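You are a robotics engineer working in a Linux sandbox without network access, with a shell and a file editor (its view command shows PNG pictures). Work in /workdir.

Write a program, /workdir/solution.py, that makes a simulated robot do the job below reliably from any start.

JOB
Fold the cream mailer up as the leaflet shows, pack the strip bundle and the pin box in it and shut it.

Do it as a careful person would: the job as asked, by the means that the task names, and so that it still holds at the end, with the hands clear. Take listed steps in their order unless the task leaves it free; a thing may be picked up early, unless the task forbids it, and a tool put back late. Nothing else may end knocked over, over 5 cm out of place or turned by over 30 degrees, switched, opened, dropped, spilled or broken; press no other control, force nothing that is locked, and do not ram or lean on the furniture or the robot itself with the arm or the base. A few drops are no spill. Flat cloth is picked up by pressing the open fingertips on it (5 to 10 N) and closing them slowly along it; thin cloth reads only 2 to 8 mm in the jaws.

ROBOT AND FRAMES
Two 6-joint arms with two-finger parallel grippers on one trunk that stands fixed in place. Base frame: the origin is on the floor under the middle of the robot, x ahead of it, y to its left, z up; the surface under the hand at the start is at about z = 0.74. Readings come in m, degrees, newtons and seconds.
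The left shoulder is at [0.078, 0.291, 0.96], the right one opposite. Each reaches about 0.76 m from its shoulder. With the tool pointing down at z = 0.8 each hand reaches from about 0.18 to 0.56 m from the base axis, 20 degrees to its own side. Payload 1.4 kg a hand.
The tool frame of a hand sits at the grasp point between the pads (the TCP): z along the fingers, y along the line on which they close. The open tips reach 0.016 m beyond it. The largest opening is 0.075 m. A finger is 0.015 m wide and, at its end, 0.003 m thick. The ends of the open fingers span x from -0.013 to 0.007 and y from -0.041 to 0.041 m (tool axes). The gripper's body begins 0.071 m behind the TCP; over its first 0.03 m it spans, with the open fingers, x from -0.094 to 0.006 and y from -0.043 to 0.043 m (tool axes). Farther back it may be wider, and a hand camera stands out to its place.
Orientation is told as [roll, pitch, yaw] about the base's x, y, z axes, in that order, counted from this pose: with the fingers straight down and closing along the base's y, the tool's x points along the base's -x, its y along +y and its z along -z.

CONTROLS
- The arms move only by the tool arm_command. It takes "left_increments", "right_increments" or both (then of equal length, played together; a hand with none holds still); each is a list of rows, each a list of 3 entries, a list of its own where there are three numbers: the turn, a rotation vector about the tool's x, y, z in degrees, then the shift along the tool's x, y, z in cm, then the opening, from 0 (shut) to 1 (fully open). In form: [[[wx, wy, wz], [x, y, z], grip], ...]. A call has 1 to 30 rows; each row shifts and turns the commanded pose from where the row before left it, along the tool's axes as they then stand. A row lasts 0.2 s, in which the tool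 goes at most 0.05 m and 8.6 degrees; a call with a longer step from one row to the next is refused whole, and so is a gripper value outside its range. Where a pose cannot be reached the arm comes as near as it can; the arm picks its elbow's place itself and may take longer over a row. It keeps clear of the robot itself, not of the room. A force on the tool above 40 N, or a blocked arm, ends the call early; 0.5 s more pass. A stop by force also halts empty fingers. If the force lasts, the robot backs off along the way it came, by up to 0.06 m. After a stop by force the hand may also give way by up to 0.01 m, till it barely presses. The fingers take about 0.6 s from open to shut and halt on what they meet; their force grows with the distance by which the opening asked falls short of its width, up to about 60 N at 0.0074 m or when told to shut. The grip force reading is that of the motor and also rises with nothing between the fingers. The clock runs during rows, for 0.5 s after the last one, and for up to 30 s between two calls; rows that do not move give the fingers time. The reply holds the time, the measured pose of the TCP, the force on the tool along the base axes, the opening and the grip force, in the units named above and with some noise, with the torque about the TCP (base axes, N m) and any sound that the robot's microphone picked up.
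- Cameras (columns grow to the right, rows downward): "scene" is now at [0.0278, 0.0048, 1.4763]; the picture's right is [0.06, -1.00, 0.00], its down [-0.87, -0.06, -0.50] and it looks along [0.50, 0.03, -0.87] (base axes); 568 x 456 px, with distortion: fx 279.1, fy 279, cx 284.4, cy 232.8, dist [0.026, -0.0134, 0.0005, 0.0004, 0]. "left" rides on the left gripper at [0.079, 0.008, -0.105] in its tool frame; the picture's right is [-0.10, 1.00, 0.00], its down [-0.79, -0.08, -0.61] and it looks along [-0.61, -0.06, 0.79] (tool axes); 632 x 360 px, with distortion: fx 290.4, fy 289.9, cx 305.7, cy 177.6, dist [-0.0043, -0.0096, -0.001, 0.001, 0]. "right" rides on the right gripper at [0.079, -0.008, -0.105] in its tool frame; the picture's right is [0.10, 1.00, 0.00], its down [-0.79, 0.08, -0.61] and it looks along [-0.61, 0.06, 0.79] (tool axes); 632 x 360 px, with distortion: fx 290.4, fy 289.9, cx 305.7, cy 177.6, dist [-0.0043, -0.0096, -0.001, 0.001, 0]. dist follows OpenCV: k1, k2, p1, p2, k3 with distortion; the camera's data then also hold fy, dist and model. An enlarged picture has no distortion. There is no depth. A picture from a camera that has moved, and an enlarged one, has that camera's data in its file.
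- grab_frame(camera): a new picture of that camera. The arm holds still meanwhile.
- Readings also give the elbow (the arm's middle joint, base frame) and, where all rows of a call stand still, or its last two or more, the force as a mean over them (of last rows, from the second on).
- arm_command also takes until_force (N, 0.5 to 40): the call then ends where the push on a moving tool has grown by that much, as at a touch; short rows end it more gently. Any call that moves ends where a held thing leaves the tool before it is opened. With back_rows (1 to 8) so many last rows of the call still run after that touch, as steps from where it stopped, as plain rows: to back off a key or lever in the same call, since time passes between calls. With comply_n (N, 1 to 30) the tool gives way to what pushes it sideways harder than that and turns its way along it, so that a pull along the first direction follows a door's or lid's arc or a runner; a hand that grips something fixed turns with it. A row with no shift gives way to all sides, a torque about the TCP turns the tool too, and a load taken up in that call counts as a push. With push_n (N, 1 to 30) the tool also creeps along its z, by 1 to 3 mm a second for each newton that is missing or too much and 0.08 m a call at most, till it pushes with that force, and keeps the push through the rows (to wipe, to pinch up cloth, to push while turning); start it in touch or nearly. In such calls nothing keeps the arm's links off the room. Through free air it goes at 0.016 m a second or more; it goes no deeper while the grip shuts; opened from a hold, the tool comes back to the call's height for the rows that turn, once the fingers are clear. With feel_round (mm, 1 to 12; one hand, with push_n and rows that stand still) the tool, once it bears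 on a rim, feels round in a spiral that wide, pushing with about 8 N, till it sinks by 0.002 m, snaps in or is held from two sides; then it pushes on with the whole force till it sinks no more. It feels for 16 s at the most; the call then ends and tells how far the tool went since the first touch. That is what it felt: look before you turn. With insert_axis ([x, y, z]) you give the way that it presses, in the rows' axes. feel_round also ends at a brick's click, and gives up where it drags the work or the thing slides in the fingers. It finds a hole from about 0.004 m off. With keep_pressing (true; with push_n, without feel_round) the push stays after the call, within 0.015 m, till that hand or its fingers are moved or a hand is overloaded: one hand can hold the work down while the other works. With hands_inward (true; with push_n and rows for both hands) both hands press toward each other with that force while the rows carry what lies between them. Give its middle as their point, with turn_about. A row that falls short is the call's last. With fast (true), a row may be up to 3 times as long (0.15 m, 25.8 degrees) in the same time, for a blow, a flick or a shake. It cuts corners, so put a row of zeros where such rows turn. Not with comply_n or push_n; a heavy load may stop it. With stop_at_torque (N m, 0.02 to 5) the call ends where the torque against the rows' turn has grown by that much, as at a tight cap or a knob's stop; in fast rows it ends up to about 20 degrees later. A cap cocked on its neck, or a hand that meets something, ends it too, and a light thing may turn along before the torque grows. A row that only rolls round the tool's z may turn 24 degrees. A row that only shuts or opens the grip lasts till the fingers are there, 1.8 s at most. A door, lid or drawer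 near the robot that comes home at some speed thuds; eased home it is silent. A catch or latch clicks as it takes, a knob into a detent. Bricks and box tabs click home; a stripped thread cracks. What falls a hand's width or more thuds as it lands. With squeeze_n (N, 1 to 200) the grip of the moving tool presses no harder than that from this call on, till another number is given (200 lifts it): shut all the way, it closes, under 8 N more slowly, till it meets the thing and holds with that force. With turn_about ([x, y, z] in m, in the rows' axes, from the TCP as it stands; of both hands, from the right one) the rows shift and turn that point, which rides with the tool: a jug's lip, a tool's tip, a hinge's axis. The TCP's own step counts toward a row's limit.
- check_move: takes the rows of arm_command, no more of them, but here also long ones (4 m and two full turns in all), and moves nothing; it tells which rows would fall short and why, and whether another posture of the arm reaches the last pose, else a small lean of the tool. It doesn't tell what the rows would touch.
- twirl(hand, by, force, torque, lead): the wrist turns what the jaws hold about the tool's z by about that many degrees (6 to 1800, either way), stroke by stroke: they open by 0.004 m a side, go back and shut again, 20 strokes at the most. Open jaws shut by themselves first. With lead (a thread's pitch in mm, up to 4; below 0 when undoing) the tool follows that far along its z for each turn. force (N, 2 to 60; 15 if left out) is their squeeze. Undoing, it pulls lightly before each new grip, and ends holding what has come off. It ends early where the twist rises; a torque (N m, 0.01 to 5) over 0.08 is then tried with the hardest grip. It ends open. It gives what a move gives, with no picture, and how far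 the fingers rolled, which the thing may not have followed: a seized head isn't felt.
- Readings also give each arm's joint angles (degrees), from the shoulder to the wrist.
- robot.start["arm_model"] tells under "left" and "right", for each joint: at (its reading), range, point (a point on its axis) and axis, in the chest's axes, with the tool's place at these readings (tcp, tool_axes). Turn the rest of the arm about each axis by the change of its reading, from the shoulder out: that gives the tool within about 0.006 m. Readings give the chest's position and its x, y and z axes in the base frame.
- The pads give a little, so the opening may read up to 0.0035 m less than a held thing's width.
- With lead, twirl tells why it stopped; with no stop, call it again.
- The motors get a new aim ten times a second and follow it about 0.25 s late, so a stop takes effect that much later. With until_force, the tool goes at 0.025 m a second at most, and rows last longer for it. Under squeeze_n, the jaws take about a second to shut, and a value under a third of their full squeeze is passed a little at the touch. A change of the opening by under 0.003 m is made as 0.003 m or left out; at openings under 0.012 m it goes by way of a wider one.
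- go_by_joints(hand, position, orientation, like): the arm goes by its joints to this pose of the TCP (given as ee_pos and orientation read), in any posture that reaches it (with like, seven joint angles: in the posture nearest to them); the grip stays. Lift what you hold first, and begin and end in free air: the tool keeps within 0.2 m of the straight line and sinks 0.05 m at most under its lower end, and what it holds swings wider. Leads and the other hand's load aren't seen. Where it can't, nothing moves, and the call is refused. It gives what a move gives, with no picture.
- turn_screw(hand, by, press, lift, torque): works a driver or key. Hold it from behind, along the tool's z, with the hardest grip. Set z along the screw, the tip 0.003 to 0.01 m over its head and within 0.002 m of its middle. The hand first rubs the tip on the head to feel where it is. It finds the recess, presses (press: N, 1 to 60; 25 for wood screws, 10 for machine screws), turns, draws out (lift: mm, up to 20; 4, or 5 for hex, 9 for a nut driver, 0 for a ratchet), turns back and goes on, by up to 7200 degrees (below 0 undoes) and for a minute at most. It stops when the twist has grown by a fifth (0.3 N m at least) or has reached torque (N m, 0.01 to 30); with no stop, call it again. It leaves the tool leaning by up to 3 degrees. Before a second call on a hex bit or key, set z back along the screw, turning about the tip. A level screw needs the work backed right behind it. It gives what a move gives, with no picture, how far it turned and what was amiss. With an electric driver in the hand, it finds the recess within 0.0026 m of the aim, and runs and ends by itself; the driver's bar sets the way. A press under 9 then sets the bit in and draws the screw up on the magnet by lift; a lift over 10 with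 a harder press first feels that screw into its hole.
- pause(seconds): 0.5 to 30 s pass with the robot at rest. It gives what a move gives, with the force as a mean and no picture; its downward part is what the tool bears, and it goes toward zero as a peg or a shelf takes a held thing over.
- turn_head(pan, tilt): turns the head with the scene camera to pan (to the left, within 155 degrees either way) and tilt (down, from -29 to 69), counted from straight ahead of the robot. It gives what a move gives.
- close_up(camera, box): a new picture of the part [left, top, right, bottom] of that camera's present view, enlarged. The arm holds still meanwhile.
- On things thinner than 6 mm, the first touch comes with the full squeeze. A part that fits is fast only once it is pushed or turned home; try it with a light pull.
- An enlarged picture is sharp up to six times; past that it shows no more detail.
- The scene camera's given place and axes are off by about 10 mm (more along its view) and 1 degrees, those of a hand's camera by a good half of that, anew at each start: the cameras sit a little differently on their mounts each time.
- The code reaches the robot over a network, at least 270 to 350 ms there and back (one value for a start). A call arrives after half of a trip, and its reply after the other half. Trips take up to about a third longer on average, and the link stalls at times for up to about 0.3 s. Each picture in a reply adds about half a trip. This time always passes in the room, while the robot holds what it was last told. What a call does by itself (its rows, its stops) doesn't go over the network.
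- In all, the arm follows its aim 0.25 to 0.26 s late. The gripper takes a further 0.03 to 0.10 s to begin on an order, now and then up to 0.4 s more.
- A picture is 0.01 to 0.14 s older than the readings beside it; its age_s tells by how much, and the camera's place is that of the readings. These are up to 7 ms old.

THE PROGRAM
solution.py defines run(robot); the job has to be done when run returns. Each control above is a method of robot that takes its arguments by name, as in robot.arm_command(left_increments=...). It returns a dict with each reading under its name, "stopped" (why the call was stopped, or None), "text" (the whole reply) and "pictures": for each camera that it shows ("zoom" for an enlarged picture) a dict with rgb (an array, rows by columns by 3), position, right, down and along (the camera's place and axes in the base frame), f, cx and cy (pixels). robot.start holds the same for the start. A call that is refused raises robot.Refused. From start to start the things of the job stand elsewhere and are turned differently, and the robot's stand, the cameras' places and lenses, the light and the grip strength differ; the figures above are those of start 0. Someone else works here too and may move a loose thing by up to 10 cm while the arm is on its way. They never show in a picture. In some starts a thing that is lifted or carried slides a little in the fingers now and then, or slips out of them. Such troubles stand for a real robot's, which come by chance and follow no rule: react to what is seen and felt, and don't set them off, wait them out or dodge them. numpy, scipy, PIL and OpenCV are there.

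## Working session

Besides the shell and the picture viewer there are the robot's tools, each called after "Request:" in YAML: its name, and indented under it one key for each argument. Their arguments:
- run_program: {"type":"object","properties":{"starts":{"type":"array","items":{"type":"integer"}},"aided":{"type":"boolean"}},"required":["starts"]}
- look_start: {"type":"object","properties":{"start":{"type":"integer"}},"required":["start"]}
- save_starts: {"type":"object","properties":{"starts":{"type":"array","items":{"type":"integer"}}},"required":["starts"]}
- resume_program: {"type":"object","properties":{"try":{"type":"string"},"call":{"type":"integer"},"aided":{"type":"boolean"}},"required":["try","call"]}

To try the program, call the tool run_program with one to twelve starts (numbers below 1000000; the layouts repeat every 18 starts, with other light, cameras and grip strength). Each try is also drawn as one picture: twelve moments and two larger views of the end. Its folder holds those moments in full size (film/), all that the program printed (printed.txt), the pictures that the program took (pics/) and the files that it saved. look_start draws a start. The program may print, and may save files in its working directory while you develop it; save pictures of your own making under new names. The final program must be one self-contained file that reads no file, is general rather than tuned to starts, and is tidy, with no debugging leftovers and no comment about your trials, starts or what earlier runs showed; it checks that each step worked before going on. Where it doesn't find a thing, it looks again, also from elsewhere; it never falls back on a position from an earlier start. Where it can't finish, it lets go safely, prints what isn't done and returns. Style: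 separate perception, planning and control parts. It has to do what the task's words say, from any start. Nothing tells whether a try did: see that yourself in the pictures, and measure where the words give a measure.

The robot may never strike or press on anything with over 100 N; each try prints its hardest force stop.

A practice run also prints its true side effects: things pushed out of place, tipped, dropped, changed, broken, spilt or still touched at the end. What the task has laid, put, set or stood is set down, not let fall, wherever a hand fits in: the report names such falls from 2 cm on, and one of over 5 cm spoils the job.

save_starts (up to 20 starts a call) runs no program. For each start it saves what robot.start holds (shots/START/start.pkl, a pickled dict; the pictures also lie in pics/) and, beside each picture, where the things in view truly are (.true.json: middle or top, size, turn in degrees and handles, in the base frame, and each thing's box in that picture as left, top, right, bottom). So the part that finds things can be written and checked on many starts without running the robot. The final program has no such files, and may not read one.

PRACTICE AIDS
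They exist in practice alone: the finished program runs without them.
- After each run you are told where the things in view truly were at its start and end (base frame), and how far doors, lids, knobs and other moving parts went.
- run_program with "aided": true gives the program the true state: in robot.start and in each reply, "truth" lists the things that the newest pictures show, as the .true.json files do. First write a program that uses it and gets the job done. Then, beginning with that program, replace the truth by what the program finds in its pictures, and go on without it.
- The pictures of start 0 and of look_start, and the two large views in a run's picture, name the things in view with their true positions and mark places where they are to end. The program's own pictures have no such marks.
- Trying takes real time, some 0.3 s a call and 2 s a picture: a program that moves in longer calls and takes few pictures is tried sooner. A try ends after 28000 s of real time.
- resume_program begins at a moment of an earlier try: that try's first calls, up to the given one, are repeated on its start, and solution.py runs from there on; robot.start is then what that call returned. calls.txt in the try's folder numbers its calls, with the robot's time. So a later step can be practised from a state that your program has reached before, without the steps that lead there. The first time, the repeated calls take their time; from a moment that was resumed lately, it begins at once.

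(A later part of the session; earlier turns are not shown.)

```bash
cd /workdir; ls; wc src/*
```

```text
__pycache__
brief.sh
ck.sh
dev
last.sh
lib.py
mk.sh
pic.py
pics
runs
seg.sh
shots
solution.py
src
src_v10
src_v11
src_v7
src_v8
src_v9
start0
states
states_old
sub.py
tmp
tools.py
   157    605   4396 src/a_geo.py
   143    934   6644 src/b_model.py
   367   2816  20216 src/c_vision.py
   110    720   5338 src/d_plan.py
   207   1720  10866 src/d_steps.py
   172   1227   9615 src/d_where.py
   239   1506  13049 src/e_arm.py
    91    628   5509 src/f_eyes.py
   519   2849  27143 src/g_job.py
  2005  13005 102776 total
```

```bash
cd /workdir; cat src/g_job.py
```

```text
# What the opening reads (m) with a thing in the jaws.
GRIP_WIDTHS = {'front wall': (0.001, 0.005), 'lid': (0.001, 0.005), 'tuck flap': (0.001, 0.005), 'side wall': (0.007, 0.011),
               **{name: ((width - 5) * MM, (width + 3) * MM) for name, (_, width, _) in ITEMS.items()}}

# A step of the job: what it is for, the creases that it may leave at any angle, and how it is done.
Step = namedtuple('Step', 'text creases action')


class Job:
    def __init__(self, robot):
        self.link = Link(robot)
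        self.hands = {-1: Arm(self.link, 'left'), 1: Arm(self.link, 'right')}
        self.left, self.right = self.hands.values()
        self.eyes, self.planner = Eyes(self.link), None
        self.grips, self.picked = {}, None
        self.pans = [12, 0, 25]

    @property
    def box(self):
        return self.eyes.box

    # ------------------------------------------------------------ moving

    def wait(self, seconds):
        self.link.call('pause', seconds=seconds)

    def other(self, arm):
        return self.right if arm is self.left else self.left

    def room(self, arm):
        return Room(self.box, self.eyes.around, self.other(arm))

    def go(self, arm, stop):
        """Takes a hand to a stop (base frame) by a free way."""
        q, spare = arm.solve(stop.T)
        if spare < -LEEWAY:
            raise Trouble(f'the {arm.side} arm does not reach')
        arm.swing(self.room(arm).route(arm, q, max(stop.width, arm.width)) if self.planner else [q], stop.width)
        if arm.adrift or arm.miss() > 0.008:
            arm.regain()

    def park(self, arm):
        out = level(55 * np.sign(arm.base[1]))
        stop = Stop(arm.stand @ pose(upright(-out), arm.base + 0.25 * out + Z), arm.width)
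        if apart(stop.T, arm.last.T) > 0.02:
            self.go(arm, stop)

    def approach(self, arm, aim, ranges=None):
        """Takes a hand to the stop that aim() gives in the mailer's frame and looks from there, till the mailer is where it was taken to be."""
        for _ in range(3):
            self.go(arm, placed(self.box.T, [aim()])[0])
            if self.eyes.look(arm, ranges) < 0.015:
                return
        raise Trouble('the mailer does not stay put')

    def play(self, arm, stops, **options):
        """Runs through stops given in the mailer's frame; the first is gone to in a straight line."""
        stops = placed(self.box.T, stops)
        arm.follow(line(arm.last, stops[0], 0.008, 4) + stops[1:], **options)

    def together(self, ways):
        """Takes both hands through their stops ({arm: stops}, equally many, in the base frame) in step."""
        rows = {arm: [] for arm in ways}
        for legs in zip(*[zip([arm.last] + stops, stops) for arm, stops in ways.items()]):
            count = max(len(line(a, b, 0.012, 4)) for a, b in legs)
            for arm, (a, b) in zip(ways, legs):
                rows[arm] += line(a, b, least=count)
        self.link.drive({arm: arm.orders(stops) for arm, stops in rows.items()})

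    def near(self, *names, by=10):
        return {name: (self.box.angles[name] - by, self.box.angles[name] + by) for name in names}

    # ------------------------------------------------------------ gripping the mailer

    def holds(self, arm, what):
        """Whether a hand was shut on a thing and its opening bears that out."""
        return self.grips.get(arm) == what and GRIP_WIDTHS[what][0] < arm.read('width') < GRIP_WIDTHS[what][1]

    def gripped(self, arm, what):
        """Notes what a hand has been shut on, and makes sure that it holds it."""
        self.grips[arm] = what
        if not self.holds(arm, what):
            raise Trouble(f'the {arm.side} hand does not hold the {what}')

    def take(self, arm, what, fork, way, ranges=None):
        """Puts the jaws astride a panel, along the stop that fork(shut) gives, and shuts them."""
        if self.grips.get(arm) != what:
            self.let_go(arm)
            self.approach(arm, lambda: backed(fork(False), way), ranges)
            self.play(arm, through([backed(fork(False), way), fork(False), fork(True)], 0.01) + [fork(True)] * 4)
        self.gripped(arm, what)

    def take_front(self):
        """The left hand grips the raised front wall and stands it upright."""
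        if self.grips.get(self.left) != 'front wall':
            steepness = self.planner.front_steepness(self.box)
            self.take(self.left, 'front wall', lambda shut: front_reach(self.box.angles['front'], steepness, shut), 0.06, {'front': (25, 95)})
            self.play(self.left, [front_fork(angle, push=-4 * Z) for angle in np.linspace(max(self.box.angles['front'], steepness), 90, 8)])
            self.box.angles['front'] = 90

    def take_side(self, side):
        self.take(self.hands[side], 'side wall', lambda shut: mirrored([side_pinch(0 if shut else 0.035, height=30)], side)[0], 0.06)

    def take_tuck(self, side):
        fork = lambda shut: tuck_fork(side, self.box.angles['lid'], self.box.angles['tuck'], 0 if shut else 0.04)
        self.take(self.hands[side], 'tuck flap', fork, 0.045, self.near('lid', 'tuck'))

    def press(self, arm, force):
        """The hand that holds the mailer presses it on the table."""
        arm.follow(line(arm.last, arm.last._replace(push=-force * Z), least=3))

    def let_go(self, arm):
        """Opens a hand that holds the mailer and draws it back along its fingers."""
        if arm in self.grips:
            way = 0.045 if self.grips.pop(arm) == 'tuck flap' else 0.065
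            opened = [Stop(arm.last.T, width) for width in (arm.width, 0.012, 0.022, 0.03, 0.03)]
            arm.follow(opened + line(opened[-1], backed(opened[-1], way)))

    def carry(self, side, work):
        """The hand that holds the mailer slides it to the best place for a work, once the other hand is off it."""
        arm, goal = self.hands[side], self.planner.better_place(work, self.box.T, 4)
        self.let_go(self.hands[-side])
        if goal is not None:
            self.park(self.hands[-side])
            held = inverse(self.box.T) @ arm.last.T
            way = self.planner.way(self.box, goal, {side: [Stop(held, 0)]})
            arm.follow([Stop(T @ held, arm.width) for T in way])
            self.box.T = goal
            self.gripped(arm, self.grips[arm])
            self.eyes.look()

    # ------------------------------------------------------------ getting ready

    def survey(self):
        for arm in self.hands.values():
            self.park(arm)
        self.pans.append(self.pans.pop(0))
        self.eyes.survey(self.pans[-1])
        self.planner = Planner(self.hands, self.eyes.around)

    def calibrate(self, arm):
        """Learns an arm's errors from its camera's pictures of the flat blank."""
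        sightings = []
        self.park(self.other(arm))
        for T in lookouts(arm, self.box.at(0, 45), self.room(arm), 6, 0.065):
            self.go(arm, Stop(T, OPEN))
            if not sightings:
                self.eyes.measure_mount(arm)
            camera = self.eyes.sight(arm, rough=len(sightings) < 2)
            if camera is not None:
                sightings.append((arm.angles(), camera))
                arm.calibrate(sightings)
        self.park(arm)
        if len(sightings) < 4 or self.eyes.look() > 0.005:
            raise Trouble(f'the {arm.side} camera does not make out the mailer')

    def lay_blank(self):
        """Slides the flat blank, with two fingertips on it, to where its front and back walls are within reach."""
        arm = self.left
        for _ in range(16):
            goal = self.planner.better_place(wall_work(), self.box.T, 10)
            if goal is None:
                return
            way = self.planner.way(self.box, goal, {}, 0.003)[:32]
            grip = self.planner.slide_grip(self.box, way)
            self.go(arm, placed(self.box.T, [moved(grip, 0.04 * Z)])[0])
            if self.eyes.look(arm) < 0.015:
                way = way @ inverse(way[0]) @ self.box.T
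                self.play(arm, through([moved(grip, 0.04 * Z), grip], 0.01))
                stops = slide_stops(way, grip, 12)
                arm.follow(stops + line(moved(stops[-1], 0), moved(stops[-1], 0.04 * Z), 0.015))
                self.box.T = way[len(way) * 3 // 4]
                self.eyes.look(arm)
        raise Trouble('the blank does not slide')

    # ------------------------------------------------------------ front and back walls

    def raise_wall(self, wall, enough):
        """Pinches a wall between its edge and the floor and swings it up, till it stays up far enough."""
        arm, span = self.left, WALL_PINCHES[wall][2] + 0.005
        wide = span + (0.008 if wall == 'front' else 0.0055)
        lean = lambda: -3 if wall == 'front' else max(-3, self.box.angles[wall] - 10)
        pinch = lambda tilt, force, opening, asked=None: wall_pinch(wall, tilt, opening, force, asked or opening)
        self.lay_blank()
        for _ in range(7):
            self.approach(arm, lambda: moved(pinch(lean(), 0, wide), Z * 0.055), {wall: (0, 70)})
            rest, start = self.box.angles[wall], lean()
            if rest > enough:
                return
            top, width = min(58, 88 - rest + start), span * math.cos(math.radians(rest - start))
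            self.play(arm, [moved(pinch(start, 0, wide), Z * h) for h in (0.045, 0.035, 0.025, 0.017, 0.01, 0.005)]
                      + [pinch(start, force, wide) for force in (0, 7, 14, 20, 20)])
            self.play(arm, [pinch(start, 20, w, width - 0.012) for w in np.linspace(wide - 0.002, width, 5)], squeeze_n=14)
            self.play(arm, [pinch(tilt, 20, width, width - 0.012) for tilt in np.linspace(start, top, 20)])
            self.wait(3)
            self.box.angles[wall] = springs_back_to(top + rest - start)
            back = [pinch(top + s * (lean() - top), 15, width + s * (wide - width)) for s in np.linspace(0, 1, 9)]
            self.play(arm, back + through([moved(back[-1], Z * 0.002), backed(back[-1], 0.05)]), squeeze_n=200)
        raise Trouble(f'the {wall} wall does not come up')

    def fold_back(self):
        """Grips the raised lid and folds the back wall far past square by it, so that it stays square."""
        arm, rest = self.left, lambda: self.box.angles['back']
        if rest() > 78:
            return
        if rest() < 22:
            self.raise_wall('back', 22)
        self.approach(arm, lambda: lid_reach(rest(), 0.055), self.near('back'))
        start = max(rest(), 48)
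        self.play(arm, through([lid_reach(rest(), 0.055), lid_reach(rest(), 0)], 0.012))
        self.play(arm, through([lid_reach(rest(), 0), lid_fork(start)], 0.008) + [lid_fork(start)] * 3)
        self.gripped(arm, 'lid')
        self.box.angles['back'] = start
        self.carry(-1, bend_work())
        self.play(arm, [lid_bend(back) for back in np.r_[np.arange(start, 140, 3.5), np.linspace(140, 156, 10)]])
        self.wait(7)
        self.play(arm, [lid_fork(back, push=-2 * Z) for back in np.linspace(150, 90, 16)] + [lid_fork(90, w) for w in (0.01, 0.03, 0.055, 0.055)]
                  + through([lid_fork(90, 0.055), lid_fork(90, 0.055, out=0.06)], 0.012))
        self.grips.pop(arm)
        self.box.angles.update({'back': 87, 'ear_b+': -10, 'ear_b-': -10})
        self.eyes.look(arm, {'back': (40, 100)})
        if rest() < 78:
            raise Trouble('the back wall does not stay up')

    # ------------------------------------------------------------ ears and side walls

    def steady(self, side, work):
        """The other hand holds the mailer down where some work on one side of it can be done."""
        if side > 0:
            self.take_front()
        else:
            self.take_side(1)
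        self.carry(-side, work)
        self.press(self.hands[-side], 10)

    def fold_flap(self, side, flap, enough):
        """Pushes an ear or a wing well past square, till it stays in far enough."""
        arm, name, top = self.hands[side], sided(flap, side), 158
        sweep = lambda start, end: flap_sweep(self.box.angles, flap, side, start, end)
        ranges = lambda: {name: (-30, 115), **self.near(PANELS[name][0], by=12)}
        self.approach(arm, lambda: sweep(self.box.angles[name], top)[0][0], ranges())
        for top in (158, 164, 170):
            if self.box.angles[name] > enough:
                return
            way, stops = sweep(self.box.angles[name], top)
            self.play(arm, through(way, 0.012) + stops)
            self.wait(5)
            self.box.angles[name] = rest = springs_back_to(top - 6)
            self.play(arm, sweep(top, rest - 10)[1] + through(sweep(rest - 10, top)[0][::-1], 0.012))
            self.eyes.look(arm, ranges())
        if self.box.angles[name] < enough:
            raise Trouble(f'the flap {name} does not stay in')

    def fold_ears(self, side):
        self.steady(side, ear_work(side))
        for ear in ('ear_b', 'ear_f'):
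            if self.box.angles[sided(ear, side)] < 82:
                self.fold_flap(side, ear, 82)

    def stand_back(self):
        """Pushes the back wall upright again."""
        arm, rest = self.right, self.box.angles['back']
        way = [backed(wing_push(rest, 0.012), 0.04), wing_push(rest, 0.012)]
        self.go(arm, placed(self.box.T, way)[0])
        self.play(arm, through(way) + [wing_push(back) for back in np.linspace(rest, 95, 10)] + [wing_push(95)] * 3
                  + through([wing_push(95), wing_push(80), backed(wing_push(80), 0.05)], 0.01))
        self.box.angles['back'] = 86

    def shovel(self, side):
        """The holding hand tips the mailer, and the other gets under the side flap and lifts it."""
        arm, holder = self.hands[side], self.hands[-side]
        self.approach(arm, lambda: course(SHOVEL, side)[0])
        held = placed(inverse(self.box.T), [holder.last])[0]
        tipping = lambda *angles: [tipped(held, side, angle) for angle in angles]
        self.play(holder, tipping(0, 0, 2, 4, 6, 8))
        self.play(arm, through(course(SHOVEL, side), 0.01))
        self.together({arm: placed(self.box.T, course(SIDE_UP[:2], side)), holder: placed(self.box.T, tipping(6, 0))})
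        self.box.T = self.planner.place(roll_work(side))[0]
        self.together({arm: placed(self.box.T, course(SIDE_UP[2:3], side)), holder: placed(self.box.T, tipping(0))})
        self.press(holder, 8)
        self.gripped(holder, self.grips[holder])
        self.box.angles[sided('outer', side)] = 40
        self.eyes.look(arm, {sided('outer', side): (20, 60), sided('top', side): (0, 25), sided('inner', side): (0, 25)})

    def roll_side(self, side):
        """Raises a side flap, rolls it over the ears and seats its tabs; the hand ends holding the double wall."""
        arm, fold = self.hands[side], lambda name: self.box.angles[sided(name, side)]
        if self.box.locked(side):
            return
        if fold('inner') > 85 and fold('outer') > 80:
            self.take_side(side)
            return self.seat_side(side, stands=True)
        again = fold('top') + fold('inner') > 80
        if again:
            self.steady(side, roll_work(side))
        else:
            self.fold_ears(side)
        if side > 0:
            self.stand_back()
        if again:
            self.approach(arm, lambda: course(SIDE_AGAIN, side)[0])
        else:
            self.shovel(side)
        self.play(arm, through(course(SIDE_AGAIN if again else SIDE_UP[2:] + SIDE_OVER, side), 0.008, 4))
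        if arm.miss() > 0.015:
            raise Trouble('the side wall does not roll over')
        self.seat_side(side)

    def seat_side(self, side, stands=False):
        """Pinches a rolled wall together and rocks the pinch, which drags the inner wall down, till both tabs click home.

        Without the clicks, only a wall that has been seen to stand by itself counts as done."""
        arm, holder, clicks = self.hands[side], self.hands[-side], self.link.clicks + 2
        play = lambda stops, **options: self.play(arm, mirrored(stops, side), **options)
        pinch = lambda width, force, rock=0: side_pinch(width, -force * Z, rock=rock)
        self.box.angles.update({sided(name, side): angle for name, angle in PINCHED.items()})
        for squeeze, rock in ((14, 13), (20, 15), (9, 15)):
            play([pinch(width, 3) for width in (0.015, 0.008, 0, 0, 0)] + [pinch(0, force) for force in (6, 9, 12, 12)], squeeze_n=200)
            self.gripped(arm, 'side wall')
            self.box.T = self.box.T @ pose(np.eye(3), X * (carried(inverse(self.box.T) @ arm.pose(), TIP)[0] - 0.09 * side))
            self.let_go(holder)
            self.park(holder)
            play([pinch(0, 12, angle) for angle in rock * np.r_[0, 0, np.linspace(0, 1, 9), 1, 1, 1]], squeeze_n=squeeze)
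            if stands or self.link.clicks >= clicks:
                self.box.angles.update(finished(side))
            play([pinch(0, 3, rock)] + [pinch(0.018, 0, rock)] * 2 + [pinch(0.018, 0, angle) for angle in np.linspace(rock, 0, 5)], squeeze_n=200)
            if self.box.locked(side):
                play([pinch(0, 0)] * 4)
                self.eyes.look()
                return
        raise Trouble('the tabs do not click')

    # ------------------------------------------------------------ packing

    def locate(self, name):
        """Where an item lies: by the head's camera or, failing that, by the right hand's from over its last place."""
        found = self.eyes.find(name)
        if found is None:
            for T in lookouts(self.right, self.eyes.items[name][:3, 3], self.room(self.right), 2):
                if found is None:
                    self.go(self.right, Stop(T, OPEN))
                    found = self.eyes.find(name, self.right)
            self.park(self.right)
        if found is None:
            raise Trouble(f'the {name} is not to be seen')
        return found

    def make_room(self, name):
        """Sees to it that the mailer stands where the right hand reaches into it with the items still to pack."""
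        work = pack_work({other: self.planner.pick(self.eyes.items[other])[1] for other in list(ITEMS)[list(ITEMS).index(name):]})
        if self.left in self.grips or self.planner.better_place(work, self.box.T, 20) is not None:
            self.take_side(-1)
            self.carry(-1, work)
            self.let_go(self.left)
        self.park(self.left)

    def pick_up(self, name):
        """Takes an item and lifts it a little. Gives the tool's tilt along it."""
        arm, (length, width, _) = self.right, np.array(ITEMS[name]) * MM
        for _ in range(4):
            item, tilt = self.planner.pick(self.eyes.items[name])
            self.go(arm, Stop(shifted(item @ item_grip(tilt), 0.06 * Z), OPEN))
            found = self.eyes.find(name, arm)
            if found is None:
                raise Trouble(f'the {name} is no longer to be seen')
            seen = min((found @ pose(turn(Z, end), 0) for end in (0, 180)), key=lambda T: apart(T, item))
            if apart(seen, item) < 0.018:
                break
        else:
            raise Trouble(f'the {name} does not stay put')
        self.picked = grip = Stop(seen @ item_grip(tilt), width + 0.022)
        arm.follow(through([arm.last, moved(grip, 0.04 * Z), grip], 0.01) + [grip._replace(width=width + 0.008)] * 2)
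        arm.follow([grip._replace(width=0.0)] * 6, squeeze_n=18)
        self.gripped(arm, name)
        arm.load = np.c_[carried(inverse(item_grip(tilt)), lattice(np.linspace(-0.4, 0.4, 4) * length, (-0.012, 0.012), (0,)).reshape(-1, 3)), np.full(8, 0.012)]
        arm.follow(line(arm.last, moved(arm.last, 0.035 * Z), 0.01))
        self.gripped(arm, name)
        return tilt

    def release(self, arm):
        """Opens the jaws a little on an item that has been set down, and lifts the hand off it."""
        width = ITEMS[self.grips.pop(arm)][1] * MM
        opened = [Stop(arm.last.T, width + more) for more in (0.002, 0.005, 0.005, 0.005)]
        arm.load = arm.load[:0]
        arm.follow(opened + line(opened[-1], moved(opened[-1], 0.08 * Z), 0.01), squeeze_n=200)

    def pack(self, name):
        """Takes an item from the tray and sets it down in its place in the mailer."""
        arm = self.right
        self.let_go(arm)
        self.park(arm)
        if lies_packed(self.box, name, self.locate(name)):
            return
        self.make_room(name)
        tilt = self.pick_up(name)
        over = packed(name, tilt, OVER_WALL)
        beside = moved(over, mm(170, -20, 5))
        self.go(arm, placed(self.box.T, [beside])[0])
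        self.eyes.look()
        self.gripped(arm, name)
        self.play(arm, through([beside, over], 0.015) + through([over, packed(name, tilt)], 0.008) + [packed(name, tilt, push=-2 * Z)] * 2)
        self.eyes.items[name] = self.box.T @ pose(np.eye(3), mm(0, PACKING[name][0], 10))
        self.gripped(arm, name)
        self.release(arm)
        self.park(arm)
        self.eyes.look()
        if not lies_packed(self.box, name, self.locate(name)):
            raise Trouble(f'the {name} does not lie in the mailer')

    # ------------------------------------------------------------ the lid

    def fold_tuck(self):
        """The right hand folds the tuck flap past square and lets it come back, still holding it."""
        self.take_side(-1)
        self.carry(-1, lid_work())
        self.press(self.left, 8)
        self.take_tuck(1)
        bent = lambda tuck: tuck_fork(1, np.interp(tuck, (50, 105), (0, -13)), tuck, push=0.018 * tuck * Y)
        self.play(self.right, [bent(tuck) for tuck in np.linspace(self.box.angles['tuck'], 105, 24)])
        self.wait(4)
        self.play(self.right, [tuck_fork(1, lid, tuck) for lid, tuck in np.linspace((-10, 100), (0, 48), 12)])
        self.box.angles.update(lid=0, tuck=48)
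        self.gripped(self.right, 'tuck flap')

    def fold_wing(self, side):
        self.let_go(self.hands[side])
        self.take_tuck(-side)
        self.press(self.hands[-side], 6)
        self.fold_flap(side, 'wing', 86)

    def shut_lid(self):
        """Lowers the lid, turns the tuck flap in behind the front wall and presses the lid home."""
        arm, fold = self.left, lambda name: self.box.angles[name]
        self.let_go(arm)
        self.park(self.right)
        if fold('lid') < 70:
            self.approach(arm, lambda: lid_down(fold('lid'), fold('tuck'))[0], self.near('lid', 'tuck'))
            self.play(arm, through(lid_down(fold('lid'), fold('tuck')), 0.005, 3))
            pressing = [lid_press(*row) for row in LID_HOME]
        else:
            pressing = [backed(lid_press(70, 0, 62, 0), 0.02), lid_press(*LID_HOME[-1])]
            self.approach(arm, lambda: pressing[0])
        self.play(arm, pressing[:1] * 2 + through(pressing, 0.005, 3) + pressing[-1:] * 3)
        self.wait(8)
        self.play(arm, through([lid_press(90, 0, 62, 0), backed(lid_press(90, 0, 62, 0), 0.07)]))
        self.box.angles.update(SHUT)
        self.park(arm)
        self.eyes.look(None, spans('lid', 'tuck'))
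        if fold('lid') < 86 or fold('tuck') < 75:
            raise Trouble('the lid does not stay shut')

    # ------------------------------------------------------------ the whole job

    def withdraw(self, arm):
        """Takes a hand off whatever it holds or touches; an item is put back where it was taken."""
        what = self.grips.get(arm)
        if what in ITEMS and arm.read('width') > GRIP_WIDTHS[what][0]:
            down = self.picked._replace(width=0.0)
            arm.follow(line(arm.last, moved(arm.last, Z * max(0, TABLE + 0.09 - arm.last.T[2, 3])), 0.01))
            self.go(arm, moved(down, 0.035 * Z))
            arm.follow(line(arm.last, down, 0.008))
            return self.release(arm)
        arm.load = arm.load[:0]
        width = min(OPEN, float(arm.read('width')) + 0.02) if self.grips.pop(arm, None) else arm.width
        here = Stop(arm.last.T, width)
        near = self.box and self.room(arm).gaps(arm, arm.wanted, width)[0] < 0.015
        stops = [here] * 3 + (through([here, backed(here, 0.06), moved(backed(here, 0.06), 0.04 * Z)], 0.01) if near else [])
        arm.follow(list(itertools.takewhile(lambda stop: arm.solve(stop.T)[1] > -LEEWAY, stops)) or [here], squeeze_n=200)

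    def clear(self, keep_hold):
        """Takes the hands away. The one that has held the mailer longest goes last, or keeps its hold if that is sound."""
        last = next(iter(self.grips), self.left)
        first = self.other(last)
        actions = [(self.withdraw, first), (self.park, first), (self.withdraw, last), (self.park, last), (self.park, first)]
        if keep_hold and any(self.holds(last, what) for what in ('front wall', 'side wall', 'tuck flap')):
            del actions[2:]
        for action, arm in actions:
            try:
                action(arm)
            except Trouble as trouble:
                print(f'while clearing the {arm.side} hand: {trouble}')

    def attempt(self, step):
        """Does a step; where it fails, clears the hands, looks afresh and tries again. Tells whether it was done."""
        for tried in range(6):
            try:
                if tried and self.planner:
                    self.eyes.look(None, spans(*step.creases))
                step.action()
                return True
            except Trouble as trouble:
                print(f'{step.text}: {trouble}')
                self.clear(keep_hold=tried % 2 == 0)
        return False

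    def steps(self):
        step = lambda text, creases, method, *arguments: Step(text, creases, functools.partial(method, *arguments))
        ears = lambda side: ['front', 'back', sided('ear_b', side), sided('ear_f', side)]
        return [step('find the mailer and the things to pack', [], self.survey),
                step('calibrate the left arm', [], self.calibrate, self.left),
                step('slide the blank within reach', [], self.lay_blank),
                step('calibrate the right arm', [], self.calibrate, self.right),
                step('raise the front wall', ['front'], self.raise_wall, 'front', 42),
                step('raise the back wall', ['back', 'lid'], self.fold_back),
                step('fold the right ears in', ears(1), self.fold_ears, 1),
                step('roll the right wall', ['outer+'] + ears(1), self.roll_side, 1),
                step('fold the left ears in', ears(-1), self.fold_ears, -1),
                step('roll the left wall', ['outer-'] + ears(-1), self.roll_side, -1),
                *[step(f'pack the {name}', [], self.pack, name) for name in ITEMS],
                step('fold the tuck flap', ['lid', 'tuck'], self.fold_tuck),
                step('fold the left wing', ['lid', 'tuck', 'wing-'], self.fold_wing, -1),
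                step('fold the right wing', ['lid', 'tuck', 'wing+'], self.fold_wing, 1),
                step('shut the lid', ['lid', 'tuck'], self.shut_lid)]


def run(robot):
    job = Job(robot)
    undone = list(itertools.dropwhile(job.attempt, job.steps()))
    print('Not done: ' + '; '.join(step.text for step in undone) if undone else 'The mailer is folded, packed and shut.')
```

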